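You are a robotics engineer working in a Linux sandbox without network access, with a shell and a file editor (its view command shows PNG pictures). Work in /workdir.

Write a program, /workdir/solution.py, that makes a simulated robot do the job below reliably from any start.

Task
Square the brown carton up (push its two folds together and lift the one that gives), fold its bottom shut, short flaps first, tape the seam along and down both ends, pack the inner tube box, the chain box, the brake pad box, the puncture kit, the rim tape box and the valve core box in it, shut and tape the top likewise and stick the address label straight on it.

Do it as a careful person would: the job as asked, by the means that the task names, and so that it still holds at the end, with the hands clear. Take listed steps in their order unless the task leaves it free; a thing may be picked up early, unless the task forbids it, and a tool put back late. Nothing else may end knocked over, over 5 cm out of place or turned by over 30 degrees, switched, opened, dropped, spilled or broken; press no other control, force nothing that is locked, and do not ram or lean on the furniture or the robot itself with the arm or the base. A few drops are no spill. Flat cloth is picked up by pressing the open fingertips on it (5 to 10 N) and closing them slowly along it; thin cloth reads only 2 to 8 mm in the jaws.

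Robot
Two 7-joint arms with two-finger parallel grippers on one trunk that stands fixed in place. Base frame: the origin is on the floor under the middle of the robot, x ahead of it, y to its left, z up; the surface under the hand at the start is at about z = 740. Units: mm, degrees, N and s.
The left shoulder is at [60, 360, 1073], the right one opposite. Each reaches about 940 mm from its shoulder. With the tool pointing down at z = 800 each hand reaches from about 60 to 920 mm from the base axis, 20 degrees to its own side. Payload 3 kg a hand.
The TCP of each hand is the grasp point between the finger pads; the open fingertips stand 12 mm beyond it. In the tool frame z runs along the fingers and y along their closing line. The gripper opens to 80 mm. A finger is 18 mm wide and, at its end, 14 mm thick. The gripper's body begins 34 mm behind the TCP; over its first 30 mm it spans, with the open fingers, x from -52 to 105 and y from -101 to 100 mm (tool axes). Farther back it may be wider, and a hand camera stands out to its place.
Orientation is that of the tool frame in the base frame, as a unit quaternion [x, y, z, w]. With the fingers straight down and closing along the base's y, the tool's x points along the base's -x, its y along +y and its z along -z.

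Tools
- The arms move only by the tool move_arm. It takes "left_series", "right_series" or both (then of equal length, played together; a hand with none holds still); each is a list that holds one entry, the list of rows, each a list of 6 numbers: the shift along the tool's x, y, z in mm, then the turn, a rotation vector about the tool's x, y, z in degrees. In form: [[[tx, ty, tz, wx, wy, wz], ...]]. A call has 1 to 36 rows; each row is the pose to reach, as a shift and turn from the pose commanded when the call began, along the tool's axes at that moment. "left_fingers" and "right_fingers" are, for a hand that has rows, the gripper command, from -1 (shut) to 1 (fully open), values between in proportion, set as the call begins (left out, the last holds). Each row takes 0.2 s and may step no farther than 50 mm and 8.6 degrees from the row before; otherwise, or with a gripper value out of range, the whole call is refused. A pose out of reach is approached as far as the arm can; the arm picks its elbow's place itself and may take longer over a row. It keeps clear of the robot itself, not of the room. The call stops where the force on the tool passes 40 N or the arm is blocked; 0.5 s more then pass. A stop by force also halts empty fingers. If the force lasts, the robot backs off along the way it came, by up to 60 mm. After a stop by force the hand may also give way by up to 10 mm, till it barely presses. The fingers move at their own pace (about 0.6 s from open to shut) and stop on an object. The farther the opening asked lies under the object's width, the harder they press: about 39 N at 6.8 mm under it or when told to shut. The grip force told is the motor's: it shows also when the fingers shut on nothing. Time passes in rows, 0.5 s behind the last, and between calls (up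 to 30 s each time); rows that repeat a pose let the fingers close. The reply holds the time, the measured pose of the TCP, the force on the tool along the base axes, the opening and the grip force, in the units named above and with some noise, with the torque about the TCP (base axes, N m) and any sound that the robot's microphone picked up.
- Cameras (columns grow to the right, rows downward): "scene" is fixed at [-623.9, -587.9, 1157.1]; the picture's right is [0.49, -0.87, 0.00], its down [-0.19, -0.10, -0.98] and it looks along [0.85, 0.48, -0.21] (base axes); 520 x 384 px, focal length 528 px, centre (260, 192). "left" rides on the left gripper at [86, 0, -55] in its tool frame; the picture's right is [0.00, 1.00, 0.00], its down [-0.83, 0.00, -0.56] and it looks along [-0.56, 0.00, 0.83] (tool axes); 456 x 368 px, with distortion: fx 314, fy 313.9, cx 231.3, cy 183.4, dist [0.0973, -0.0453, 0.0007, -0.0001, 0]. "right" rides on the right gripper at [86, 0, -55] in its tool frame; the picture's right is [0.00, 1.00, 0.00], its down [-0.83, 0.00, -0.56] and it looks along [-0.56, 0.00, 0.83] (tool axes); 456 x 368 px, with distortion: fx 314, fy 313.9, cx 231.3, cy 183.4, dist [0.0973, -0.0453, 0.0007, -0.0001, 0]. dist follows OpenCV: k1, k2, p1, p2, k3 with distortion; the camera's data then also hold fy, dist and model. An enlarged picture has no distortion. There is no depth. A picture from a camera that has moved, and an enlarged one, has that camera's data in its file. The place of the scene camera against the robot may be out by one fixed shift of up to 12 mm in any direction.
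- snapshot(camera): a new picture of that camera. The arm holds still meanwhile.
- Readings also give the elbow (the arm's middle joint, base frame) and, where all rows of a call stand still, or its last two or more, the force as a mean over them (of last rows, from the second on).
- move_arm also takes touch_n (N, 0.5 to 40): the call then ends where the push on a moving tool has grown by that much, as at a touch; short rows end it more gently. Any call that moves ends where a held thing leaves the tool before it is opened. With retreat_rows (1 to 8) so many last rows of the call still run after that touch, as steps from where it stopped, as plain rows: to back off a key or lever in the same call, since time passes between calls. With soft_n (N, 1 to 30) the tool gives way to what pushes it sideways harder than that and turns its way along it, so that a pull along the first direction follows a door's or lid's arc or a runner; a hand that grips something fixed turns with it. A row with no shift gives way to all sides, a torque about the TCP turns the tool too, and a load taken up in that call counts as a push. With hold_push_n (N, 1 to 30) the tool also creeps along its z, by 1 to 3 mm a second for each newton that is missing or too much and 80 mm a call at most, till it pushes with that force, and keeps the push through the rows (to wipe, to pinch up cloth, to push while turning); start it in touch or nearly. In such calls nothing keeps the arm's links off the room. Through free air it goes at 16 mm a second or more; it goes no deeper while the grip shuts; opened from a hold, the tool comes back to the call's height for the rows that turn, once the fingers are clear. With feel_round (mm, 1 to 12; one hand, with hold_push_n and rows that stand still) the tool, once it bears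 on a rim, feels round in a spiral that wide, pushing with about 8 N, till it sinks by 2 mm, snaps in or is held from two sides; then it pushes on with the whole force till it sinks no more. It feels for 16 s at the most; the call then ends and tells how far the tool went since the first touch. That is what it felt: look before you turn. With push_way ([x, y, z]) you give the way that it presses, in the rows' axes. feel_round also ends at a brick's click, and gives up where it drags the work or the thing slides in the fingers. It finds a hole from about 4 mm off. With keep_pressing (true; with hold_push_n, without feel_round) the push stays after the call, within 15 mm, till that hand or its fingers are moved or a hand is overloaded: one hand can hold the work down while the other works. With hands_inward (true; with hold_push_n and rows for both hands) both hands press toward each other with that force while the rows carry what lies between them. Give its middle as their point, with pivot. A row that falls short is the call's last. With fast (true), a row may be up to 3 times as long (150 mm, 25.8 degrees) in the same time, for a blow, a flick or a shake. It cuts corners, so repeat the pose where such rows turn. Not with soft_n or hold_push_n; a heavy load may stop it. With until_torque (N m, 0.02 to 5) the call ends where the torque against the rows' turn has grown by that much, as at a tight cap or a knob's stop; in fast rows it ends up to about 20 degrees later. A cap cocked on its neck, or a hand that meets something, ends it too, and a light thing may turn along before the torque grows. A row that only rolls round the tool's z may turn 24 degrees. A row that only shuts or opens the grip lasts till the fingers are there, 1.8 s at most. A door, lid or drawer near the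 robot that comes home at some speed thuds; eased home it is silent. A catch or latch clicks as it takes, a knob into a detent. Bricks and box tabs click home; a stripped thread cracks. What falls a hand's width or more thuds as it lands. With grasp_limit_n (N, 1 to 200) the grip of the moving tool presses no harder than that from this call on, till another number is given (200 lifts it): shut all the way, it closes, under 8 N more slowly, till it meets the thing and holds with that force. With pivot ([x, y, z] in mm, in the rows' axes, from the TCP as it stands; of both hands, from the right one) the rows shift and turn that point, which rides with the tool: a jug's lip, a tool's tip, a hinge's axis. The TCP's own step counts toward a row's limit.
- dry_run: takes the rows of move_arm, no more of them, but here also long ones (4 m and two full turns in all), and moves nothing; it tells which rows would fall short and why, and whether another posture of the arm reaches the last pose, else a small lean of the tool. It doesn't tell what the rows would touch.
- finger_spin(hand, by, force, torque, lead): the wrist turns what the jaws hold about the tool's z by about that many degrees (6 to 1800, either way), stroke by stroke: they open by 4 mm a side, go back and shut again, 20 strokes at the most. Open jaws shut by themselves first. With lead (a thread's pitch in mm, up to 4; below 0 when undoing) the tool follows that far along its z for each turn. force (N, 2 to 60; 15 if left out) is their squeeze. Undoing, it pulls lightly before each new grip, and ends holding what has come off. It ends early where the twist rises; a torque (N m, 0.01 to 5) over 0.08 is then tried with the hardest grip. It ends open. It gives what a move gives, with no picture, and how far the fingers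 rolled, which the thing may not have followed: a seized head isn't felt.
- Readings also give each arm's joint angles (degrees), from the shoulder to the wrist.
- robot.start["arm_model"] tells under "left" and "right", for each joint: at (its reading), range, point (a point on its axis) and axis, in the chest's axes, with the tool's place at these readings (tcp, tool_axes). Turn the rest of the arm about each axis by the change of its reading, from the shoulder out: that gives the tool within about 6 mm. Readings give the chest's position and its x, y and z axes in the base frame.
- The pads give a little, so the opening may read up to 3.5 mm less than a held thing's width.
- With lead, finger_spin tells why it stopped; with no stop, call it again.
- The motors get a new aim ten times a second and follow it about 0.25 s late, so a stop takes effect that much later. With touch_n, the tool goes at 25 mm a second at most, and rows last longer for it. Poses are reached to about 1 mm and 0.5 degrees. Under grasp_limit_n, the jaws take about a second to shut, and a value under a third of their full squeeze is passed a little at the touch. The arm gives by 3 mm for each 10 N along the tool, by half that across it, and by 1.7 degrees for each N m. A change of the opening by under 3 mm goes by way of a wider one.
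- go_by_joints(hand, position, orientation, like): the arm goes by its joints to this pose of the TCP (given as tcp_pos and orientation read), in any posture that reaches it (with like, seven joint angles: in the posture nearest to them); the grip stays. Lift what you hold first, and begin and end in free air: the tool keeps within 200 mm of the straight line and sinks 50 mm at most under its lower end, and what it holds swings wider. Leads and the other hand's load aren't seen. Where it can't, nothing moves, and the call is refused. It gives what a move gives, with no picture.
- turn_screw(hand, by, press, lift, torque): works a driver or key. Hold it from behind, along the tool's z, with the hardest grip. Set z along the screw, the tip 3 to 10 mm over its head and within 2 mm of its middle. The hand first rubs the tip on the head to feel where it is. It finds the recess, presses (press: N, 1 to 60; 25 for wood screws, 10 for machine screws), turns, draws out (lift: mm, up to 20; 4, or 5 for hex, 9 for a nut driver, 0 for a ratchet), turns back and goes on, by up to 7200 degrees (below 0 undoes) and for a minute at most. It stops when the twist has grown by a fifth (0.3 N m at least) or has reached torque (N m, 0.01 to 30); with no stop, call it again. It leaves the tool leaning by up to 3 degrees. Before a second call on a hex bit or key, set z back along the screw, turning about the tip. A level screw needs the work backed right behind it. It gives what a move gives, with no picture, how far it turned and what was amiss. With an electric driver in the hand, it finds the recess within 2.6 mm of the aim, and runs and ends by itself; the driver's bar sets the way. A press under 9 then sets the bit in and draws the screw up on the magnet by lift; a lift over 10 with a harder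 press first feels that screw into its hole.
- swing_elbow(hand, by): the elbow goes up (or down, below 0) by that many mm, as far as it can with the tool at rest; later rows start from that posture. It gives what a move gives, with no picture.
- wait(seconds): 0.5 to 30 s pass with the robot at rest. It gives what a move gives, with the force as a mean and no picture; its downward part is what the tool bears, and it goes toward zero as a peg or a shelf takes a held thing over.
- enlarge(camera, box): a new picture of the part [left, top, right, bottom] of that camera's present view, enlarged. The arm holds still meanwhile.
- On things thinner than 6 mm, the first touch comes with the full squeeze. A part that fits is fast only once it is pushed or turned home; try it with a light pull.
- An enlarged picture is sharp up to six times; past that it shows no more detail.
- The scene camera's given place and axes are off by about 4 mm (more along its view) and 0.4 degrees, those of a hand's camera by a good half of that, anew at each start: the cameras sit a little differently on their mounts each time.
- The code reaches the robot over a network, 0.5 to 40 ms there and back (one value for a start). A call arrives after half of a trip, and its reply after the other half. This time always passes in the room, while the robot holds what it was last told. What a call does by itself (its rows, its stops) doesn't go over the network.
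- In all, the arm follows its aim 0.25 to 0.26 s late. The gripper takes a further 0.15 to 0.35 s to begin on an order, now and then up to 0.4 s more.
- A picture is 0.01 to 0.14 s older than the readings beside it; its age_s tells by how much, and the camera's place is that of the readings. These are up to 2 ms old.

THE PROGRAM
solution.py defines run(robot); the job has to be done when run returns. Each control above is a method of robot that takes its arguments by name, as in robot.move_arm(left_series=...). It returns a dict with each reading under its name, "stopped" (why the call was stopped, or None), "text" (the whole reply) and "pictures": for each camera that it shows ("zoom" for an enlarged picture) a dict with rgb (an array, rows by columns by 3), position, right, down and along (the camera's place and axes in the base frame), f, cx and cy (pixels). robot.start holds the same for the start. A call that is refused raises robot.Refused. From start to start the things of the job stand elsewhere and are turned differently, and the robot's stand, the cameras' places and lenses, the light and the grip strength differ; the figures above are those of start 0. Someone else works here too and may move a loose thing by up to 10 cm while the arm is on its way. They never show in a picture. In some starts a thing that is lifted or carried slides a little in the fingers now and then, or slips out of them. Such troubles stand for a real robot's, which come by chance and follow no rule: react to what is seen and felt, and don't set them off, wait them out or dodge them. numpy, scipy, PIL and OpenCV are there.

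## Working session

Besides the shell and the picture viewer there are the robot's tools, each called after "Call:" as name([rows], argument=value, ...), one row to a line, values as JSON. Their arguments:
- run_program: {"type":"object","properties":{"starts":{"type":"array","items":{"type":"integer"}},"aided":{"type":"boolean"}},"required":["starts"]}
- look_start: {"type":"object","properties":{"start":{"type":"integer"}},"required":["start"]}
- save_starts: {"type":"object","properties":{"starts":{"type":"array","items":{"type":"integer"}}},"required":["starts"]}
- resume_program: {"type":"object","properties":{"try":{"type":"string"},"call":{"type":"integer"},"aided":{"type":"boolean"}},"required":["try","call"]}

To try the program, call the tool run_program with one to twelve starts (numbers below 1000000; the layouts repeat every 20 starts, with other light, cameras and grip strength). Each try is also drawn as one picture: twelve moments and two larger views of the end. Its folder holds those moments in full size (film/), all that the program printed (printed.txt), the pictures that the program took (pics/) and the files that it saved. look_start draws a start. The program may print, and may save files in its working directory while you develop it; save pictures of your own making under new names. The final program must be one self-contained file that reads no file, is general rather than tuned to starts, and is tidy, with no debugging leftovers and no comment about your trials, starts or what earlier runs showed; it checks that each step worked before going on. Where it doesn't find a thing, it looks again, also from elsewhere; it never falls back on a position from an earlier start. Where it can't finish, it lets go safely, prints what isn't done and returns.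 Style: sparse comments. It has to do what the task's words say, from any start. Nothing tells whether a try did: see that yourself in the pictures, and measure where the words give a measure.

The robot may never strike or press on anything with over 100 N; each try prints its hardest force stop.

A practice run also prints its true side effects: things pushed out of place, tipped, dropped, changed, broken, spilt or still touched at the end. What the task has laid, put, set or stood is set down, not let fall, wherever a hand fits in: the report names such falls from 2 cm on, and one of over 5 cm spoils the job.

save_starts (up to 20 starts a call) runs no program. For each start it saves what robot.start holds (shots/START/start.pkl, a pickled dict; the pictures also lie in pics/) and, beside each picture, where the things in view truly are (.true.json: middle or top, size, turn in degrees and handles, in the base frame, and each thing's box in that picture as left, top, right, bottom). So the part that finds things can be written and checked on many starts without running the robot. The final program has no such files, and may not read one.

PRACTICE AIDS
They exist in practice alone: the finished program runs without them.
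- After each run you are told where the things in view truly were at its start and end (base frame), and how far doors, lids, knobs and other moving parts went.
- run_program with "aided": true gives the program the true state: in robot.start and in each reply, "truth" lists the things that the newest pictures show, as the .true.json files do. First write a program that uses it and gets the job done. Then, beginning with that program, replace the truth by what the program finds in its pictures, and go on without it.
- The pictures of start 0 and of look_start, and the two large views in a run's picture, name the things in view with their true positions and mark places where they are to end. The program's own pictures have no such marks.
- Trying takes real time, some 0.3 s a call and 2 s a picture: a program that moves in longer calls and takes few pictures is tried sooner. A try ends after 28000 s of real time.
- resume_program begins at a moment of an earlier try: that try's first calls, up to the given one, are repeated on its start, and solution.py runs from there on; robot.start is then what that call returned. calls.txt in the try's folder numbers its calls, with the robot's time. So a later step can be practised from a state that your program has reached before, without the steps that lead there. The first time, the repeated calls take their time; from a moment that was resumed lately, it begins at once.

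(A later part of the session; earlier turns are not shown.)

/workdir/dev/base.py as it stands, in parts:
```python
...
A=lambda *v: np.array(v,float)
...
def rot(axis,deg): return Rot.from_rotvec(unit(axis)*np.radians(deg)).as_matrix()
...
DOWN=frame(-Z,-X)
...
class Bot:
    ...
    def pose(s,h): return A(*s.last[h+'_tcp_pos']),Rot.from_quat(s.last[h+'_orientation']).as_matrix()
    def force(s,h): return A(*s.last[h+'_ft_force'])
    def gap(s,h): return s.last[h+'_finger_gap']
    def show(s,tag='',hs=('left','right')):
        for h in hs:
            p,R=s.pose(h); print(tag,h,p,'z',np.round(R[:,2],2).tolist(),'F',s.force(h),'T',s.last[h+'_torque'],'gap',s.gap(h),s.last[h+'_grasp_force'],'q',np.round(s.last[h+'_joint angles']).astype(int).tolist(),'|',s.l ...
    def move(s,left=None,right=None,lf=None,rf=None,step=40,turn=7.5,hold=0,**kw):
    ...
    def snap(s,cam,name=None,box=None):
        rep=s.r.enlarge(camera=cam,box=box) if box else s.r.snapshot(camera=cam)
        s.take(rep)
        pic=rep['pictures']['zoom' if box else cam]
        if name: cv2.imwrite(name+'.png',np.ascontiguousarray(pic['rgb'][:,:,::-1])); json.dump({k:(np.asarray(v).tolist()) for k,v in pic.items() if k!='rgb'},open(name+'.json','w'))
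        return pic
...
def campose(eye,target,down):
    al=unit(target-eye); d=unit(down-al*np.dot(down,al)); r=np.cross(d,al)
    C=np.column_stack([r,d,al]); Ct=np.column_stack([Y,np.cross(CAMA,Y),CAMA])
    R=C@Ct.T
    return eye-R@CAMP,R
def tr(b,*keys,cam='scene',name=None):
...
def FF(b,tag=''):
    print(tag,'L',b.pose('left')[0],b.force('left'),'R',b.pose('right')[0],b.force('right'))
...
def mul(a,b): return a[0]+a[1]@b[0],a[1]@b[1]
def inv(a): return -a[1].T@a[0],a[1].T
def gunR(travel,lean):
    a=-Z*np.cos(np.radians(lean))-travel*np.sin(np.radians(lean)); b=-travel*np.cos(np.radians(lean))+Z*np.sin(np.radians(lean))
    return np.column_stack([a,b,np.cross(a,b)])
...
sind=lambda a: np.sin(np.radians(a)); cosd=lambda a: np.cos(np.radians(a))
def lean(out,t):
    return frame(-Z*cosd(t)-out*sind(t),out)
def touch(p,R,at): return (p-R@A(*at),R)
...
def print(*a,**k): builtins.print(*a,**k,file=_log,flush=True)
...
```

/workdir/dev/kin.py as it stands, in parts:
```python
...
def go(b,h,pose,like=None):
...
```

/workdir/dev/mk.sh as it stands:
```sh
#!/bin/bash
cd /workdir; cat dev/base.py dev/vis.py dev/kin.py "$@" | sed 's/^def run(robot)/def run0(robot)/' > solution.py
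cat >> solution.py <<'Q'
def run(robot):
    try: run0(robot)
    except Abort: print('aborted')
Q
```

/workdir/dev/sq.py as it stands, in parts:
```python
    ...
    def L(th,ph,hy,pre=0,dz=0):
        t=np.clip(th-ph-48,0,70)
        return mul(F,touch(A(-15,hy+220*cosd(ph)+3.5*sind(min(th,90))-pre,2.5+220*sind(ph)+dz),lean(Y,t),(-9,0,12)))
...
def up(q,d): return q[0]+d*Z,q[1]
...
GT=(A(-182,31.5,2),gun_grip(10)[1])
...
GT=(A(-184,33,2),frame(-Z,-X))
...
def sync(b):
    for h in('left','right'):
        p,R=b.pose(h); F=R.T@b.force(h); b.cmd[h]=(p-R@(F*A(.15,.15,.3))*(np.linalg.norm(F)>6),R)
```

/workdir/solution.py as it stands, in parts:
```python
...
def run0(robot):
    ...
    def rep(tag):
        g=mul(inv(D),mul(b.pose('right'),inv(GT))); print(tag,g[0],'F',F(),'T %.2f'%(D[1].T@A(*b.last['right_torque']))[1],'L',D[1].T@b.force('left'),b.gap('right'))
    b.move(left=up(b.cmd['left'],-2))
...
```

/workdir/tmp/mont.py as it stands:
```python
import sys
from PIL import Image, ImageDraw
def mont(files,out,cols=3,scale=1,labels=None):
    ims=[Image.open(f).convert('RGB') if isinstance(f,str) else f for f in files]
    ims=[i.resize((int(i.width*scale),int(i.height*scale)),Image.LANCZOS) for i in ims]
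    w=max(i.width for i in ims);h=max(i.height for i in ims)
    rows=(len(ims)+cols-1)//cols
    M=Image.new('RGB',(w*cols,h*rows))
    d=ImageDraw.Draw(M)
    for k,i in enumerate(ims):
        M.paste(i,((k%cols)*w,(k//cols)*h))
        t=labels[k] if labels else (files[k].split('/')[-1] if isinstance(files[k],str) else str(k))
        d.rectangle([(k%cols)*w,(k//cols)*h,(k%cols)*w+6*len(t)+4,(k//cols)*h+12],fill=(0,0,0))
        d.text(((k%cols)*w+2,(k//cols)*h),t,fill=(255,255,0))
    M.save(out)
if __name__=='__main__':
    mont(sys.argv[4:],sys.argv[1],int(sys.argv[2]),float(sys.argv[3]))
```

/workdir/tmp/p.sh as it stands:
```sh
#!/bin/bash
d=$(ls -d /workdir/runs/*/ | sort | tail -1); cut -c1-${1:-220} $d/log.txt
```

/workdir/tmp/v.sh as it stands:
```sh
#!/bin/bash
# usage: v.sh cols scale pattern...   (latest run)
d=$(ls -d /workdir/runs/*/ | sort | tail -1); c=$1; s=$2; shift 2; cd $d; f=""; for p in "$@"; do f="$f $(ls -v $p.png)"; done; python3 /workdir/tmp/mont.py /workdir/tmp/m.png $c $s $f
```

View /workdir/tmp/m.png

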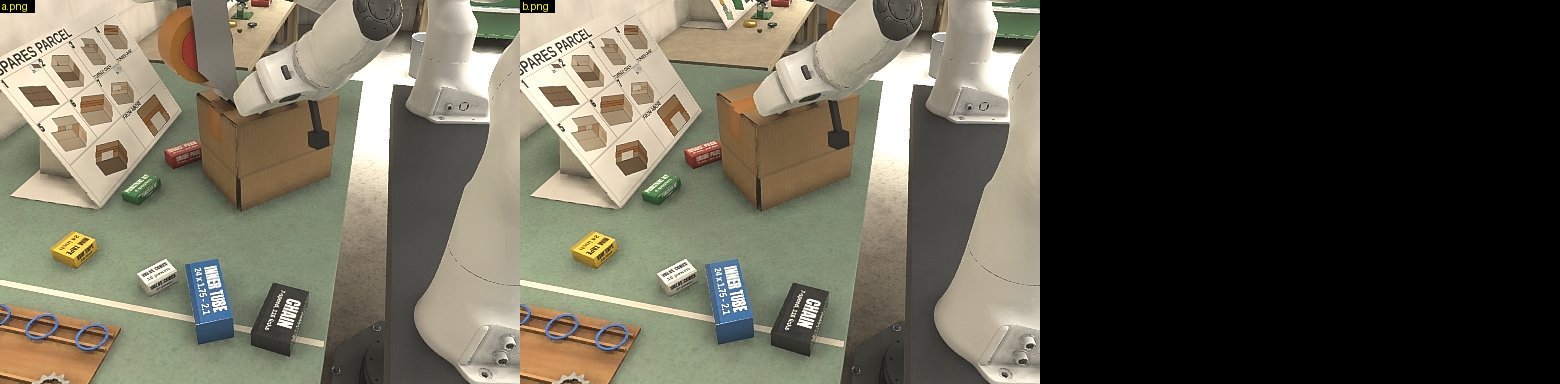

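```bash
cd /workdir; cat > dev/e1.py <<'E'
def run(robot):
    b=Bot(robot); sync(b)
    D=(A(416.5,48,740),rot(Z,46))
    def Gp(x,z,ln): return mul(mul(D,(A(x,0,z),gunR(-X,ln))),GT)
    def F(): return D[1].T@(b.force('right')+4.2*Z)
    def rep(tag):
        t=b.last.get('text','');i=t.find('sound')
        g=mul(inv(D),mul(b.pose('right'),inv(GT))); print(tag,g[0],'F',F(),'T %.2f'%(D[1].T@A(*b.last['right_torque']))[1],'L',D[1].T@b.force('left'),b.gap('right'),t[i:i+60] if i>=0 else '')
    b.cmd['right']=Gp(-104,188,56)
    b.move(right=Gp(-113,188,56),hold=1); rep('e')
    for a in(30,60,90):
        b.move(right=Gp(-113-9*sind(a),179+9*cosd(a),56),step=3,hold=1); rep(a)
    x=-122
    for z in(170,160,145,127):
        b.move(right=Gp(x,z,56),step=6,hold=1); rep(z); x+=(4.5+F()[0])/1.6
    b.show(hs=['right'])
    for ln in (50,44,40,36,32,28,24,20):
        b.move(right=Gp(x,127,ln),turn=2,hold=1); rep(ln)
        if F()[0]<-9: x+=(7+F()[0])/1.6
    print(b.last['text'][-300:])
    b.move(right=Gp(-160,127,20),step=5,hold=1); rep('out')
    b.move(right=Gp(-160,260,20),step=15,hold=1); rep('up'); tr(b,name='a')
    b.move(right=mul(mul(D,(A(-100,-200,280),gunR(-X,0))),GT))
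    b.move(left=up(b.cmd['left'],80))
    go(b,'left',campose(mul(D,(A(-260,60,300),X))[0],mul(D,(A(-113,0,150),X))[0],D[1][:,0])); b.snap('left','l')
E
dev/mk.sh dev/sq.py dev/e1.py
```

```text
(no output)
```

Call:
resume_program(try="035_start2", call=150, aided=true)

```text
start 2: the program ran to its end; ended at 252 s after 23 calls; force stops 0; side effects: tape gun is still touched; picture: runs/036_start2/film.png
truly, at the start (base frame, mm): brown carton middle [423.0, 100.0, 742.0], turned -90.0 degrees; inner tube box middle [420.0, 412.0, 761.0], turned 117.0 degrees; brown carton inside top [378.0, 100.0, 818.0], turned -90.0 degrees; chain box middle [314.0, 415.0, 754.0], turned 84.0 degrees; brake pad box middle [600.0, 31.0, 755.0], turned -131.0 degrees; puncture kit middle [638.0, 167.0, 751.0], turned -103.0 degrees; rim tape box middle [671.0, 353.0, 752.0], turned 77.0 degrees; valve core box middle [512.0, 381.0, 752.0], turned -127.0 degrees; address label middle [423.0, -410.0, 815.0], turned -90.0 degrees; brown carton back top flap middle [512.0, -50.0, 751.0], turned to 0.0 degrees (shut 90.0, open 0.0); brown carton back wall middle [423.0, -50.0, 751.0], turned to 178.0 degrees (shut 90.0, open 0.0); brown carton back bottom flap middle [334.0, -50.0, 751.0], turned to 0.0 degrees (shut 90.0, open 0.0); brown carton front top flap middle [512.0, 100.0, 742.0], turned to 0.0 degrees (shut 90.0, open 0.0); red tape gun middle [452.0, -254.0, 769.0], turned 0.0 degrees; brown carton left top flap middle [508.0, 135.0, 748.0], turned to 0.0 degrees (shut 90.0, open 0.0); brown carton left wall middle [423.0, 135.0, 748.0], turned to 2.0 degrees (shut 90.0, open 0.0)
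truly, at the end (base frame, mm): brown carton middle [364.0, 103.0, 866.0], turned -132.0 degrees; inner tube box middle [420.0, 412.0, 761.0], turned 117.0 degrees; brown carton inside top [421.0, 51.0, 911.0], turned -132.0 degrees; chain box middle [314.0, 415.0, 754.0], turned 84.0 degrees; brake pad box middle [600.0, 31.0, 755.0], turned -131.0 degrees; puncture kit middle [638.0, 167.0, 751.0], turned -103.0 degrees; rim tape box middle [671.0, 353.0, 752.0], turned 77.0 degrees; valve core box middle [512.0, 381.0, 752.0], turned -127.0 degrees; address label middle [423.0, -410.0, 815.0], turned -90.0 degrees; red tape gun middle [527.0, -127.0, 1161.0], turned -51.0 degrees; brown carton right bottom flap middle [370.0, -7.0, 909.0], turned to 96.7 degrees (shut 90.0, open 0.0); brown carton right wall middle [344.0, -34.0, 866.0], turned to 87.6 degrees (shut 90.0, open 0.0); brown carton front bottom flap middle [392.0, 77.0, 917.0], turned to 90.4 degrees (shut 90.0, open 0.0); brown carton back bottom flap middle [445.0, 21.0, 917.0], turned to 90.4 degrees (shut 90.0, open 0.0); brown carton right top flap middle [344.0, -34.0, 782.0], turned to -0.0 degrees (shut 90.0, open 0.0); brown carton back wall middle [474.0, -5.0, 866.0], turned to 92.4 degrees (shut 90.0, open 0.0)
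truly, parts that move: brown carton back top flap turns from 90 (shut) to 0 (open) degrees: 0 at the start, 0 to 0 on the way, 0 at the end; brown carton back wall turns from 90 (shut) to 0 (open) degrees: 178 at the start, 92.4 to 178 on the way, 92.4 at the end; brown carton back bottom flap turns from 90 (shut) to 0 (open) degrees: 0 at the start, 0 to 90.6 on the way, 90.4 at the end; brown carton front top flap turns from 90 (shut) to 0 (open) degrees: 0 at the start, -0.5 to 0 on the way, -0.4 at the end; brown carton left top flap turns from 90 (shut) to 0 (open) degrees: 0 at the start, 0 to 0 on the way, 0 at the end; brown carton left wall turns from 90 (shut) to 0 (open) degrees: 2 at the start, 2 to 87.6 on the way, 87.6 at the end; brown carton right bottom flap turns from 90 (shut) to 0 (open) degrees: 96.6 at the start, 96.5 to 97.3 on the way, 96.7 at the end; brown carton front bottom flap turns from 90 (shut) to 0 (open) degrees: 90.4 at the start, 90.4 to 90.4 on the way, 90.4 at the end
```

```bash
cd /workdir; tmp/p.sh; tmp/v.sh 3 1 a l
```

```text
e [-111.9    1.3  191.2] F [0.1 0.4 4. ] T -0.22 L [ 0.3  0.3 20. ] 21.9 
30 [-116.8    0.8  190.4] F [-1.6 -0.7  6.7] T -0.52 L [-0.4 -0.1 18.4] 21.9 
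60 [-119.8    1.   188.9] F [-5.3  1.5 11.1] T -0.63 L [ 1.1 -0.3 19.5] 21.9 
90 [-120.8    1.5  187.8] F [-8.   0.2 16.2] T -0.99 L [ 1.1  0.9 18. ] 21.9 
170 [-122.7    2.9  181. ] F [-18.    0.7  25.3] T -1.01 L [ 6.2  0.4 17.3] 22.9 
160 [-130.     2.9  170.3] F [-16.1  -0.1  21.7] T -1.16 L [ 4.8 -1.4 16.9] 24.1 
145 [-137.9    2.9  155.3] F [-18.6   2.3  19.4] T -1.20 L [ 5.9 -1.8 17. ] 25.8 
127 [-145.3    1.5  138.1] F [-14.9  -0.3  17.4] T -1.46 L [ 5.7 -0.1 17.7] 27.6 
 right [ 219.5 -157.9 1002.4] z [-0.72, 0.69, 0.01] F [-10.1 -10.9  13.2] T [1.06, -1.01, 0.02] gap 27.6 38.7 q [27, -6, -20, 160, 53, 104, -37] | None
50 [-151.1    1.9  138.1] F [-16.1  -0.3  20.3] T -1.40 L [ 5.7 -0.3 17.5] 28.4 
44 [-157.7    2.4  137.7] F [-21.8  -0.2  26.2] T -1.32 L [ 5.4  0.3 18.1] 28.7 
40 [-169.     1.4  127.2] F [ 0.2 -0.1  0.5] T 0.22 L [ 3.8  0.8 18.1] 22.4 
36 [-168.8    0.7  128. ] F [ 0.1 -0.8 -0.9] T 0.23 L [ 3.6  0.4 18.3] 22.0 
32 [-168.8   -0.4  128.8] F [0.2 0.7 0.8] T 0.21 L [ 3.1  0.5 17.2] 22.0 
28 [-168.2   -0.1  128.4] F [-0.1  0.2  0. ] T 0.21 L [ 3.6  1.6 18.8] 22.0 
24 [-168.5    0.4  128.1] F [0.  0.4 0.7] T 0.18 L [ 3.1  0.9 18.9] 22.1 
20 [-168.5    0.8  127.8] F [ 0.8 -0.8  0. ] T 0.17 L [ 3.8  0.9 17.2] 22.1 
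1
right_grasp_force: 38.8
right_joint angles: [29.1, -4.4, -14.5, 149.2, 63.0, 106.6, 11.4]
right_elbow: [115.7, -351.6, 1395.2]
right joints allow a turn about the tool's z of: [100.0, -220.0]
chest position: [-0.1, 0.0, 1073.2]
chest axes: [[1.0, 0.0, 0.0002], [0.0, 1.0, 0.0], [-0.0002, 0.0, 1.0]]
out [-159.9    0.4  127.4] F [ 0.8 -0.   0.1] T 0.17 L [ 3.4  0.8 18.3] 22.1 
up [-160.3   -0.5  261.6] F [-0.9 -0.6  0.1] T 0.19 L [ 2.2  0.7 19.7] 22.1 
    C[364.0, 102.0, 866.0] y-132.0 t90 bbf=90.4 bw=92.4 fbf=90.4 ftf=-0.4 lbf=94.5 lw=87.6 rbf=96.7
```

View /workdir/tmp/m.png

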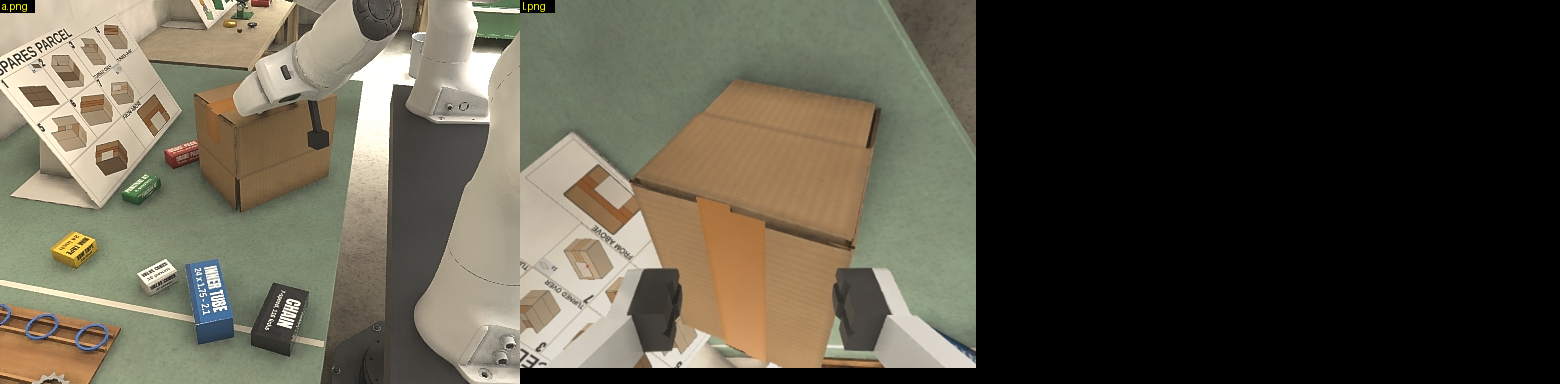

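```bash
cd /workdir; python3 - <<'E'
s=open('dev/e1.py').read()
a=s.index("    b.move(right=Gp(-113,188,56)"); c=s.index("    b.show(hs=['right'])")
s=s[:a]+'''    b.move(right=Gp(-112,188,56),hold=1); rep('e')
    for x,z in((-120,189),(-127,183),(-129,170)):
        b.move(right=Gp(x,z,56),step=4,hold=1); rep(z)
    while F()[0]>-3.5 and x<-115:
        x+=2; b.move(right=Gp(x,168,56),hold=1); rep(x)
    for z in(155,140,127):
        b.move(right=Gp(x,z,56),step=6,hold=1); rep(z); x+=(4.5+F()[0])/1.6
'''+s[c:]
s=s.replace("    print(b.last['text'][-300:])\n","").replace("if F()[0]<-9: x+=(7+F()[0])/1.6","if F()[0]<-7: x+=(5+F()[0])/1.6")
open('dev/e1.py','w').write(s)
E
dev/mk.sh dev/sq.py dev/e1.py
```

```text
(no output)
```

Call:
resume_program(try="035_start2", call=150, aided=true)

```text
start 2: the program ran to its end; ended at 253 s after 23 calls; force stops 0; side effects: tape gun is still touched; picture: runs/037_start2/film.png
truly, at the start (base frame, mm): brown carton middle [423.0, 100.0, 742.0], turned -90.0 degrees; inner tube box middle [420.0, 412.0, 761.0], turned 117.0 degrees; brown carton inside top [378.0, 100.0, 818.0], turned -90.0 degrees; chain box middle [314.0, 415.0, 754.0], turned 84.0 degrees; brake pad box middle [600.0, 31.0, 755.0], turned -131.0 degrees; puncture kit middle [638.0, 167.0, 751.0], turned -103.0 degrees; rim tape box middle [671.0, 353.0, 752.0], turned 77.0 degrees; valve core box middle [512.0, 381.0, 752.0], turned -127.0 degrees; address label middle [423.0, -410.0, 815.0], turned -90.0 degrees; brown carton back top flap middle [512.0, -50.0, 751.0], turned to 0.0 degrees (shut 90.0, open 0.0); brown carton back wall middle [423.0, -50.0, 751.0], turned to 178.0 degrees (shut 90.0, open 0.0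); brown carton back bottom flap middle [334.0, -50.0, 751.0], turned to 0.0 degrees (shut 90.0, open 0.0); brown carton front top flap middle [512.0, 100.0, 742.0], turned to 0.0 degrees (shut 90.0, open 0.0); red tape gun middle [452.0, -254.0, 769.0], turned 0.0 degrees; brown carton left top flap middle [508.0, 135.0, 748.0], turned to 0.0 degrees (shut 90.0, open 0.0); brown carton left wall middle [423.0, 135.0, 748.0], turned to 2.0 degrees (shut 90.0, open 0.0)
truly, at the end (base frame, mm): brown carton middle [363.0, 103.0, 866.0], turned -132.0 degrees; inner tube box middle [420.0, 412.0, 761.0], turned 117.0 degrees; brown carton inside top [420.0, 51.0, 911.0], turned -132.0 degrees; chain box middle [314.0, 415.0, 754.0], turned 84.0 degrees; brake pad box middle [600.0, 31.0, 755.0], turned -131.0 degrees; puncture kit middle [638.0, 167.0, 751.0], turned -103.0 degrees; rim tape box middle [671.0, 353.0, 752.0], turned 77.0 degrees; valve core box middle [512.0, 381.0, 752.0], turned -127.0 degrees; address label middle [423.0, -410.0, 815.0], turned -90.0 degrees; red tape gun middle [527.0, -126.0, 1161.0], turned -63.0 degrees; brown carton right bottom flap middle [369.0, -7.0, 909.0], turned to 96.5 degrees (shut 90.0, open 0.0); brown carton right wall middle [342.0, -34.0, 866.0], turned to 87.5 degrees (shut 90.0, open 0.0); brown carton front bottom flap middle [391.0, 77.0, 917.0], turned to 90.4 degrees (shut 90.0, open 0.0); brown carton back bottom flap middle [444.0, 21.0, 917.0], turned to 90.3 degrees (shut 90.0, open 0.0); brown carton right top flap middle [342.0, -34.0, 782.0], turned to -0.0 degrees (shut 90.0, open 0.0); brown carton back wall middle [472.0, -5.0, 866.0], turned to 92.5 degrees (shut 90.0, open 0.0)
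truly, parts that move: brown carton back top flap turns from 90 (shut) to 0 (open) degrees: 0 at the start, 0 to 0 on the way, 0 at the end; brown carton back wall turns from 90 (shut) to 0 (open) degrees: 178 at the start, 92.5 to 178 on the way, 92.5 at the end; brown carton back bottom flap turns from 90 (shut) to 0 (open) degrees: 0 at the start, 0 to 90.5 on the way, 90.3 at the end; brown carton front top flap turns from 90 (shut) to 0 (open) degrees: 0 at the start, -0.2 to 0.5 on the way, 0.5 at the end; brown carton left top flap turns from 90 (shut) to 0 (open) degrees: 0 at the start, 0 to 0 on the way, -0 at the end; brown carton left wall turns from 90 (shut) to 0 (open) degrees: 2 at the start, 2 to 87.5 on the way, 87.5 at the end; brown carton front bottom flap turns from 90 (shut) to 0 (open) degrees: 90.4 at the start, 90.4 to 90.4 on the way, 90.4 at the end; brown carton left bottom flap turns from 90 (shut) to 0 (open) degrees: 94.5 at the start, 94.5 to 94.5 on the way, 94.5 at the end
```

```bash
cd /workdir; tmp/p.sh; tmp/v.sh 3 1 a l
```

```text
e [-110.9    1.1  190.7] F [-0.3  0.5  5. ] T -0.29 L [-0.1  0.1 20. ] 21.9 
189 [-121.7    1.   189. ] F [-0.4 -0.7 -0.3] T 0.25 L [-0.1  0.5 18.8] 21.9 
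183 [-127.6   -0.2  183.4] F [ 0.6 -0.6  0.6] T 0.28 L [ 0.6  0.1 19.6] 21.9 
170 [-129.5   -0.6  170.9] F [-1.9 -0.   1.6] T 0.14 L [ 0.4  0.4 18.7] 21.9 
-127 [-129.9   -0.2  170.6] F [-10.   -0.3  10.4] T 0.15 L [ 1.1  0.3 18.9] 21.9 
155 [-127.7    1.5  166.1] F [-22.2  -0.8  23.8] T -0.87 L [ 6.  -0.3 17.9] 22.4 
140 [-136.4    2.3  151.8] F [-15.5  -0.9  19.5] T -1.13 L [ 5.2 -0.4 18.1] 23.6 
127 [-145.4   -1.3  128. ] F [ 0.2  0.6 -0.1] T 0.30 L [ 3.4 -1.3 17.1] 22.7 
 right [ 224.5 -154.5  998.7] z [-0.72, 0.7, -0.0] F [-0.3  0.6 -4.3] T [-0.23, 0.2, 0.0] gap 22.7 39.2 q [27, -5, -20, 160, 54, 104, -35] | None
50 [-142.3    0.2  128.2] F [-0.5  0.2  0. ] T 0.26 L [ 3.8  1.7 18.1] 22.7 
44 [-142.1    0.5  128. ] F [-0.6  0.5 -0.4] T 0.26 L [ 4.   1.1 19.1] 22.5 
40 [-142.3    1.3  128.4] F [0.5 1.1 0.9] T 0.25 L [ 3.4  2.  18.7] 22.1 
36 [-142.    -0.8  127.4] F [-0.1  0.3  0.9] T 0.24 L [ 3.2  0.9 19.3] 22.0 
32 [-141.6   -0.2  129.3] F [0.9 0.8 0.6] T 0.23 L [ 3.8  1.4 18.8] 22.0 
28 [-141.7   -0.2  128.1] F [-0.3  0.1 -0.5] T 0.23 L [ 4.1  0.4 18.6] 22.0 
24 [-142.8   -0.5  128.2] F [-0.1 -0.3 -0.1] T 0.20 L [ 2.9  1.9 19.7] 22.0 
20 [-141.8    1.1  127.4] F [ 0.3 -0.   0.6] T 0.19 L [ 3.2  1.6 17.5] 22.0 
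out [-159.4    0.2  127.8] F [0.6 0.8 0.1] T 0.18 L [ 3.   1.5 18.9] 22.0 
up [-160.4    0.   262.2] F [-0.5 -0.1  0.5] T 0.18 L [ 3.1  0.9 19.7] 22.0 
    C[364.0, 103.0, 866.0] y-132.0 t90 bbf=90.3 fbf=90.4 ftf=-0.1 lbf=94.5 ltf=-0 lw=87.5
```

View /workdir/tmp/m.png

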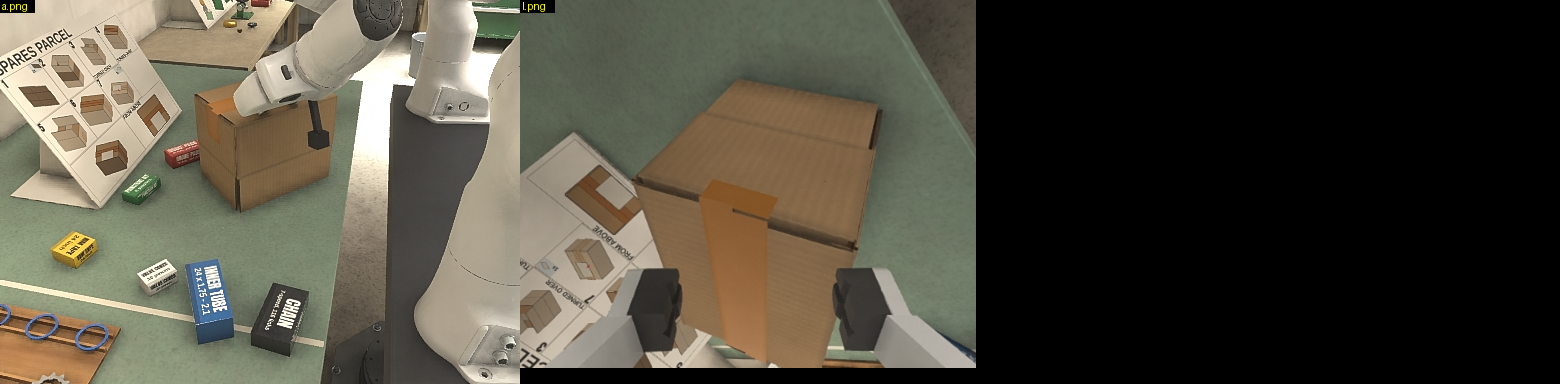

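```bash
cd /workdir; python3 - <<'E'
s=open('dev/e1.py').read()
a=s.index("    for x,z in((-120,189)"); c=s.index("    b.show(hs=['right'])")
s=s[:a]+'''    for x,z in((-124,189),(-134,183),(-135,170),(-135,160),(-135,150)):
        b.move(right=Gp(x,z,56),step=4,hold=1); rep(z)
    while F()[0]>-2.5 and x<-115:
        x+=1.5; b.move(right=Gp(x,150,56),hold=1); rep(x)
    for z in(153,156,153,150,147,144,140,135,127):
        b.move(right=Gp(x,z,56),step=6,hold=1); rep(z); x+=np.clip((4+F()[0])/4,-2,.7)
'''+s[c:]
open('dev/e1.py','w').write(s)
E
dev/mk.sh dev/sq.py dev/e1.py
```

```text
(no output)
```

Call:
resume_program(try="035_start2", call=150, aided=true)

```text
start 2: the program ran to its end; ended at 265 s after 36 calls; force stops 0; side effects: tape gun is still touched; picture: runs/038_start2/film.png
truly, at the start (base frame, mm): brown carton middle [423.0, 100.0, 742.0], turned -90.0 degrees; inner tube box middle [420.0, 412.0, 761.0], turned 117.0 degrees; brown carton inside top [378.0, 100.0, 818.0], turned -90.0 degrees; chain box middle [314.0, 415.0, 754.0], turned 84.0 degrees; brake pad box middle [600.0, 31.0, 755.0], turned -131.0 degrees; puncture kit middle [638.0, 167.0, 751.0], turned -103.0 degrees; rim tape box middle [671.0, 353.0, 752.0], turned 77.0 degrees; valve core box middle [512.0, 381.0, 752.0], turned -127.0 degrees; address label middle [423.0, -410.0, 815.0], turned -90.0 degrees; brown carton back top flap middle [512.0, -50.0, 751.0], turned to 0.0 degrees (shut 90.0, open 0.0); brown carton back wall middle [423.0, -50.0, 751.0], turned to 178.0 degrees (shut 90.0, open 0.0); brown carton back bottom flap middle [334.0, -50.0, 751.0], turned to 0.0 degrees (shut 90.0, open 0.0); brown carton front top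 flap middle [512.0, 100.0, 742.0], turned to 0.0 degrees (shut 90.0, open 0.0); red tape gun middle [452.0, -254.0, 769.0], turned 0.0 degrees; brown carton left top flap middle [508.0, 135.0, 748.0], turned to 0.0 degrees (shut 90.0, open 0.0); brown carton left wall middle [423.0, 135.0, 748.0], turned to 2.0 degrees (shut 90.0, open 0.0)
truly, at the end (base frame, mm): brown carton middle [361.0, 101.0, 866.0], turned -133.0 degrees; inner tube box middle [420.0, 412.0, 761.0], turned 117.0 degrees; brown carton inside top [418.0, 49.0, 911.0], turned -133.0 degrees; chain box middle [314.0, 415.0, 754.0], turned 84.0 degrees; brake pad box middle [600.0, 31.0, 755.0], turned -131.0 degrees; puncture kit middle [638.0, 167.0, 751.0], turned -103.0 degrees; rim tape box middle [671.0, 353.0, 752.0], turned 77.0 degrees; valve core box middle [512.0, 381.0, 752.0], turned -127.0 degrees; address label middle [423.0, -410.0, 815.0], turned -90.0 degrees; red tape gun middle [524.0, -126.0, 1160.0], turned -124.0 degrees; brown carton right bottom flap middle [366.0, -8.0, 909.0], turned to 96.5 degrees (shut 90.0, open 0.0); brown carton right wall middle [339.0, -35.0, 866.0], turned to 87.5 degrees (shut 90.0, open 0.0); brown carton front bottom flap middle [389.0, 75.0, 917.0], turned to 90.4 degrees (shut 90.0, open 0.0); brown carton back bottom flap middle [442.0, 18.0, 917.0], turned to 90.3 degrees (shut 90.0, open 0.0); brown carton right top flap middle [339.0, -35.0, 782.0], turned to -0.0 degrees (shut 90.0, open 0.0); brown carton back wall middle [469.0, -8.0, 866.0], turned to 92.5 degrees (shut 90.0, open 0.0)
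truly, parts that move: brown carton back top flap turns from 90 (shut) to 0 (open) degrees: 0 at the start, 0 to 0 on the way, 0 at the end; brown carton back wall turns from 90 (shut) to 0 (open) degrees: 178 at the start, 92.5 to 178 on the way, 92.5 at the end; brown carton back bottom flap turns from 90 (shut) to 0 (open) degrees: 0 at the start, 0 to 90.5 on the way, 90.3 at the end; brown carton front top flap turns from 90 (shut) to 0 (open) degrees: 0 at the start, -0.2 to 0.8 on the way, 0.8 at the end; brown carton left top flap turns from 90 (shut) to 0 (open) degrees: 0 at the start, 0 to 0 on the way, -0 at the end; brown carton left wall turns from 90 (shut) to 0 (open) degrees: 2 at the start, 2 to 87.5 on the way, 87.5 at the end; brown carton front bottom flap turns from 90 (shut) to 0 (open) degrees: 90.4 at the start, 90.4 to 90.4 on the way, 90.4 at the end; brown carton left bottom flap turns from 90 (shut) to 0 (open) degrees: 94.5 at the start, 94.5 to 94.5 on the way, 94.5 at the end
```

```bash
cd /workdir; tmp/p.sh | cut -c1-70; tmp/v.sh 1 1 l
```

```text
e [-110.9    1.1  190.7] F [-0.3  0.5  5. ] T -0.29 L [-0.1  0.1 20. ]
189 [-124.9    0.2  189.4] F [-0.3 -0.7 -0.2] T 0.26 L [-0.5  0.4 18.6
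183 [-134.7   -0.3  183.5] F [ 0.6 -0.6  0.6] T 0.28 L [ 0.5  0.1 19.7
170 [-135.4   -0.   170.3] F [ 0.2  0.2 -0.7] T 0.28 L [ 0.4  0.3 18.8
160 [-136.     0.5  160.6] F [-0.2 -0.6 -0.1] T 0.28 L [ 0.3  1.3 18.9
150 [-135.7   -0.1  150.7] F [ 0.7  0.3 -0.2] T 0.31 L [ 0.   1.  18.3
-133.5 [-134.7    0.3  150.9] F [-0.1  0.6  0.7] T 0.29 L [-0.3  1.3 1
-132.0 [-133.     0.1  150.8] F [0.4 0.5 0.9] T 0.25 L [ 0.1  2.  18.7
-130.5 [-132.4   -0.4  150.1] F [-0.2 -0.3 -0.1] T 0.28 L [ 1.2  1.4 1
-129.0 [-130.9   -0.1  150.2] F [-0.5 -0.3 -0.2] T 0.36 L [ 0.2  0.5 1
-127.5 [-130.9   -0.2  149.4] F [-2.4 -0.1  0.8] T 0.53 L [ 1.9  0.6 1
-126.0 [-130.6    0.2  148.3] F [-6.4  0.5  1.6] T 0.76 L [ 1.4  0.8 1
153 [-129.9    0.5  151.5] F [-3.9 -0.4  0.3] T 0.91 L [ 0.   0.  18.4
156 [-130.     0.3  153.8] F [-2.7  0.6 -0.9] T 0.86 L [ 0.9  0.6 19. 
153 [-130.    -0.3  152.2] F [-6.1 -0.2  1.5] T 0.85 L [ 1.   0.1 18.5
150 [-130.     0.1  149.1] F [-4.8  0.9  1.7] T 0.69 L [ 0.6 -0.2 18.8
147 [-130.2    0.5  146.3] F [-4.2 -0.2  0.7] T 0.68 L [ 1.6  0.1 18.4
144 [-129.9    0.3  143.7] F [-3.9  0.7  1.6] T 0.74 L [ 0.4  0.1 18. 
140 [-129.8    0.1  138.9] F [-4.3 -0.6  0.1] T 0.75 L [ 0.9 -0.8 18.3
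135 [-130.    -0.2  134.3] F [-4.7 -0.1  1.1] T 0.67 L [ 0.   0.  17.7
127 [-130.1   -0.6  125.8] F [-4.9 -1.1 -0.5] T 0.69 L [ 1.1  0.8 18.5
 right [ 235.7 -142.   998. ] z [-0.71, 0.7, 0.0] F [-2.6 -4.3 -4.7] T
50 [-129.9    1.1  127.3] F [-1.6 -0.5 -0.4] T 0.59 L [ 0.7  1.3 18.5]
44 [-130.5   -0.1  126.8] F [-1.4 -0.6 -0.2] T 0.56 L [-0.   1.6 19.3]
40 [-130.7   -0.2  126.1] F [-4.6  0.3  0. ] T 0.84 L [ 1.1  0.5 17.8]
36 [-132.1    0.   126.4] F [-5.2  0.3  0.8] T 0.94 L [ 0.8  1.2 18.1]
32 [-132.8    0.1  127. ] F [-6.  -1.   1.9] T 1.04 L [ 1.4  0.4 18.2]
28 [-134.3    0.3  129.1] F [-11.6  -0.1   6.4] T 1.13 L [ 2.7  0.2 17
24 [-136.8    1.3  130.1] F [-11.1  -0.9  12.2] T 0.97 L [ 2.3  0.4 17
20 [-140.5    1.7  131.3] F [-11.5  -0.6  13.6] T 1.01 L [ 2.6  1.3 17
out [-159.6    0.7  128.2] F [ 0.3 -0.   1. ] T 0.18 L [ 1.2  0.5 18.8
up [-160.7    0.9  260.7] F [-0.1  0.1  0.5] T 0.20 L [ 1.4  0.7 18.9]
    C[362.0, 100.0, 866.0] y-133.0 t90 bbf=90.3 fbf=90.4 ftf=-0 lbf=94
```

View /workdir/tmp/m.png

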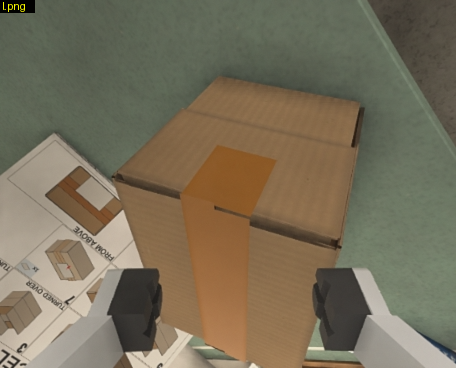

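```bash
cd /workdir; cat >> dev/sq.py <<'E'
def az(a): return A(cosd(a),sind(a),0)
def between(C,D,k): return C[0]+(D[0]-C[0])*k,C[1]@Rot.from_rotvec(k*Rot.from_matrix(C[1].T@D[1]).as_rotvec()).as_matrix()
def endH(C,s,h,t,pre):
    e=-9 if t<90 else 9
    return mul(C,touch(A(s*(113.5-pre),0,h-e),lean(s*X,t),(e,0,12)))
def clamp(b,C,h,t,want=12):
    b.move(left=up(endH(C,1,h,t,-25),90),right=up(endH(C,-1,h,t,-25),90),lf=50,rf=50)
    b.move(left=endH(C,1,h,t,-20),right=endH(C,-1,h,t,-20)); pre=2
    for k in range(4):
        b.move(left=endH(C,1,h,t,pre),right=endH(C,-1,h,t,pre),step=8,hold=2); f=(b.force('left')-b.force('right'))@C[1][:,0]/2
        if f>want-1: break
        pre+=(want+1-f)/3.2
    FF(b,'clamp'); return pre
def yaw2(b,C,D,h):
    pre=clamp(b,C,h,20)
    Ts=[up(between(C,D,k),4) for k in np.linspace(0,1,8)]+[D]
    b.move(left=[endH(T,1,h,20,pre) for T in Ts],right=[endH(T,-1,h,20,pre) for T in Ts],step=20,hold=1); FF(b)
    b.move(left=endH(D,1,h,20,-25),right=endH(D,-1,h,20,-25),step=10); tr(b)
def flip(b,C,goal,h=112):
    pre=clamp(b,C,h,68); b.show()
    p0=C[0]+h*Z; p1=goal+(179-h)*Z; L=[];R=[]
    def add(p,w,t,pr=pre):
        Rw=C[1]@rot(X,w); T=(p-Rw@(h*Z),Rw); L.append(endH(T,1,h,t,pr)); R.append(endH(T,-1,h,t,pr))
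    for k in np.linspace(0,1,25):
        p=p0+(p1-p0)*k; p[2]=C[0][2]+190; add(p,180*k,np.interp(k,[0,.3,.7,1],[68,90,90,115]))
    b.move(left=L[:13],right=R[:13],turn=6); b.show(); tr(b,name='f1')
    b.move(left=L[13:],right=R[13:],turn=6); b.show(); tr(b,name='f2'); L=[];R=[]
    add(p1+6*Z,180,115); b.move(left=L[-1],right=R[-1],step=20); add(p1-Z,180,115); b.move(left=L[-1],right=R[-1],step=3,hold=1); b.show()
    add(p1,180,115,-25); b.move(left=L[-1],right=R[-1],step=8); tr(b,name='f3')
    b.move(left=[up(L[-1],160),(goal+A(0,220,300),DOWN)],right=[up(R[-1],160),(goal+A(0,-220,300),DOWN)]); b.show()
def putgun(b,G):
    p,R=mul(G,GT); R0=rot(G[1][:,0],-8)@R
    b.move(right=(p+300*Z,R0)); b.move(right=(p+25*Z,R0),step=30)
    b.move(right=(p-8*Z,R0),step=5,touch_n=6); b.move(rf=55,hold=3); b.move(right=up(b.cmd['right'],150)); tr(b,'gun',cam='right')
E
cat > dev/e1.py <<'E'
def run(robot):
    b=Bot(robot); sync(b)
    b.move(left=(A(400,250,1100),DOWN))
    putgun(b,(A(592,-302,770),np.eye(3)))
    C=(A(416,48,740),rot(Z,46)); D=(A(400,20,740),rot(Z,90))
    yaw2(b,C,D,150)
    flip(b,D,A(400,0,740))
E
dev/mk.sh dev/sq.py dev/e1.py
```

```text
(no output)
```

Call:
resume_program(try="038_start2", call=186, aided=true)

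```text
start 2: the program ran to its end; ended at 317 s after 25 calls; force stops 1, the hardest at 57 N; side effects: spares carton right is still touched; spares carton left is still touched; picture: runs/039_start2/film.png
truly, at the start (base frame, mm): brown carton middle [423.0, 100.0, 742.0], turned -90.0 degrees; inner tube box middle [420.0, 412.0, 761.0], turned 117.0 degrees; brown carton inside top [378.0, 100.0, 818.0], turned -90.0 degrees; chain box middle [314.0, 415.0, 754.0], turned 84.0 degrees; brake pad box middle [600.0, 31.0, 755.0], turned -131.0 degrees; puncture kit middle [638.0, 167.0, 751.0], turned -103.0 degrees; rim tape box middle [671.0, 353.0, 752.0], turned 77.0 degrees; valve core box middle [512.0, 381.0, 752.0], turned -127.0 degrees; address label middle [423.0, -410.0, 815.0], turned -90.0 degrees; brown carton back top flap middle [512.0, -50.0, 751.0], turned to 0.0 degrees (shut 90.0, open 0.0); brown carton back wall middle [423.0, -50.0, 751.0], turned to 178.0 degrees (shut 90.0, open 0.0); brown carton back bottom flap middle [334.0, -50.0, 751.0], turned to 0.0 degrees (shut 90.0, open 0.0); brown carton front top flap middle [512.0, 100.0, 742.0], turned to 0.0 degrees (shut 90.0, open 0.0); red tape gun middle [452.0, -254.0, 769.0], turned 0.0 degrees; brown carton left top flap middle [508.0, 135.0, 748.0], turned to 0.0 degrees (shut 90.0, open 0.0); brown carton left wall middle [423.0, 135.0, 748.0], turned to 2.0 degrees (shut 90.0, open 0.0)
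truly, at the end (base frame, mm): brown carton middle [328.0, 0.0, 866.0], turned -87.0 degrees; inner tube box middle [420.0, 412.0, 761.0], turned 117.0 degrees; brown carton inside top [405.0, 4.0, 911.0], turned -87.0 degrees; chain box middle [314.0, 415.0, 754.0], turned 84.0 degrees; brake pad box middle [600.0, 31.0, 755.0], turned -131.0 degrees; puncture kit middle [638.0, 167.0, 751.0], turned -103.0 degrees; rim tape box middle [671.0, 353.0, 752.0], turned 77.0 degrees; valve core box middle [512.0, 381.0, 752.0], turned -127.0 degrees; brown carton left wall middle [400.0, 112.0, 866.0], turned to 87.5 degrees (shut 90.0, open 0.0); brown carton right wall middle [410.0, -111.0, 866.0], turned to 87.5 degrees (shut 90.0, open 0.0); brown carton right top flap middle [410.0, -111.0, 782.0], turned to -0.0 degrees (shut 90.0, open 0.0); brown carton left top flap middle [400.0, 112.0, 782.0], turned to -0.0 degrees (shut 90.0, open 0.0); brown carton right bottom flap middle [410.0, -73.0, 910.0], turned to 94.4 degrees (shut 90.0, open 0.0); brown carton front bottom flap middle [366.0, 2.0, 917.0], turned to 90.3 degrees (shut 90.0, open 0.0); brown carton back bottom flap middle [444.0, -1.0, 917.0], turned to 90.1 degrees (shut 90.0, open 0.0); brown carton back wall middle [482.0, 1.0, 866.0], turned to 92.5 degrees (shut 90.0, open 0.0)
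truly, parts that move: brown carton back top flap turns from 90 (shut) to 0 (open) degrees: 0 at the start, 0 to 0 on the way, 0 at the end; brown carton back wall turns from 90 (shut) to 0 (open) degrees: 178 at the start, 92.5 to 178 on the way, 92.5 at the end; brown carton back bottom flap turns from 90 (shut) to 0 (open) degrees: 0 at the start, 0 to 90.5 on the way, 90.1 at the end; brown carton front top flap turns from 90 (shut) to 0 (open) degrees: 0 at the start, -0.2 to 0.7 on the way, 0.7 at the end; brown carton left top flap turns from 90 (shut) to 0 (open) degrees: 0 at the start, 0 to 0 on the way, -0 at the end; brown carton left wall turns from 90 (shut) to 0 (open) degrees: 2 at the start, 2 to 87.5 on the way, 87.5 at the end; brown carton front bottom flap turns from 90 (shut) to 0 (open) degrees: 90.4 at the start, 90.3 to 90.4 on the way, 90.3 at the end; brown carton left bottom flap turns from 90 (shut) to 0 (open) degrees: 94.5 at the start, 94.5 to 94.5 on the way, 94.5 at the end
```

```bash
cd /workdir; tmp/p.sh ; tmp/v.sh 3 .9 f1 f2 f3
```

```text
STOP stopped in row 6 (right hand): the force on the tool changed by as much as was asked; the 
    C[361.0, 101.0, 866.0] y-133.0 t90 bw=92.5 fbf=90.4 lbf=94.5 rbf=96.5 red tape gun[451.0, -256.0, 769.0] y-1.0 t0 rw=87.5
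clamp L [503.4 140.3 907.7] [ 6.8  9.3 -0.9] R [330.2 -42.4 905.2] [-7. -9.  1.]
 L [400.5 146.3 906.6] [-1.7 12.4  0.7] R [ 402.2 -105.1  906.3] [ -0.1 -13.    0.1]
    C[325.0, 21.0, 866.0] y-88.0 t90 bbf=90.3 fbf=90.4 ltf=-0 lw=87.5 rbf=96.5 rtf=-0 rw=87.5
clamp L [400.9 148.5 856.3] [ 0.5 12.3  1.2] R [ 402.2 -107.4  855.6] [  0.3 -13.9   0. ]
 left [400.9 148.5 856.3] z [-0.0, -0.93, -0.37] F [ 0.5 12.3  1.2] T [-0.06, 0.01, -0.07] gap 50.2 0.7 q [17, 12, -8, 154, 94, 68, -164] | None
 right [ 402.2 -107.4  855.6] z [0.0, 0.93, -0.38] F [  0.3 -13.9   0. ] T [0.04, 0.0, 0.06] gap 49.9 0.1 q [109, -74, -112, 160, 5, 1, -110] | None
 left [400.4 136.8 928.4] z [0.01, -1.0, 0.0] F [ 0.3 13.7 -0.5] T [0.05, 0.06, 0.07] gap 50.1 0.3 q [11, 12, -8, 154, 94, 91, -76] | None
 right [ 401.8 -114.6  927.7] z [-0.0, 1.0, -0.01] F [  0.  -13.7  -0.4] T [0.02, -0.02, 0.11] gap 49.9 0.4 q [99, -77, -104, 158, 43, 21, -53] | None
    C[417.0, 11.0, 1004.0] y-89.0 t178 bbf=90.2 bw=92.5 fbf=90.4 ltf=-0 lw=87.5 rbf=95.2 rtf=-0 rw=87.5
 left [402.1 128.6 950.6] z [-0.0, -0.91, -0.42] F [-0.4 33.9 -0.2] T [-0.08, 0.05, -0.27] gap 50.1 0.0 q [-85, 48, 98, 161, 54, 19, -130] | None
 right [ 403.6 -127.4  952. ] z [0.0, 0.9, -0.43] F [ -0.7 -33.6  -0.2] T [0.08, -0.02, 0.32] gap 49.9 0.1 q [95, -63, -91, 165, 12, 10, -100] | None
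    C[328.0, 1.0, 961.0] y-88.0 t90 bbf=90.1 bw=92.5 fbf=90.3 ltf=-0 lw=87.5 rbf=94.4 rtf=-0 rw=87.5
STOP stopped in row 6 (left hand): the force on the tool passed its limit at 57 N (the readings
 left [403.6 128.7 856.7] z [0.0, -0.91, -0.42] F [0.8 8.8 4.1] T [-0.17, 0.13, -0.19] gap 50.1 0.1 q [-70, 59, 77, 157, 55, 10, -146] | stopped in row 6 (left hand): the force on the tool passed its limit at 57 N (the r
 right [ 405.3 -128.   854.6] z [0.0, 0.91, -0.42] F [ 0.5 -7.3  4.9] T [0.07, 0.12, 0.26] gap 49.9 0.3 q [106, -69, -110, 161, 8, 4, -112] | stopped in row 6 (left hand): the force on the tool passed its limit at 57 N (
    C[328.0, 0.0, 866.0] y-87.0 t90 bbf=90.1 fbf=90.3 ltf=-0 lw=87.5 rbf=94.4 rtf=-0 rw=87.5
abortedls: cannot access 'f3.png': No such file or directory
```

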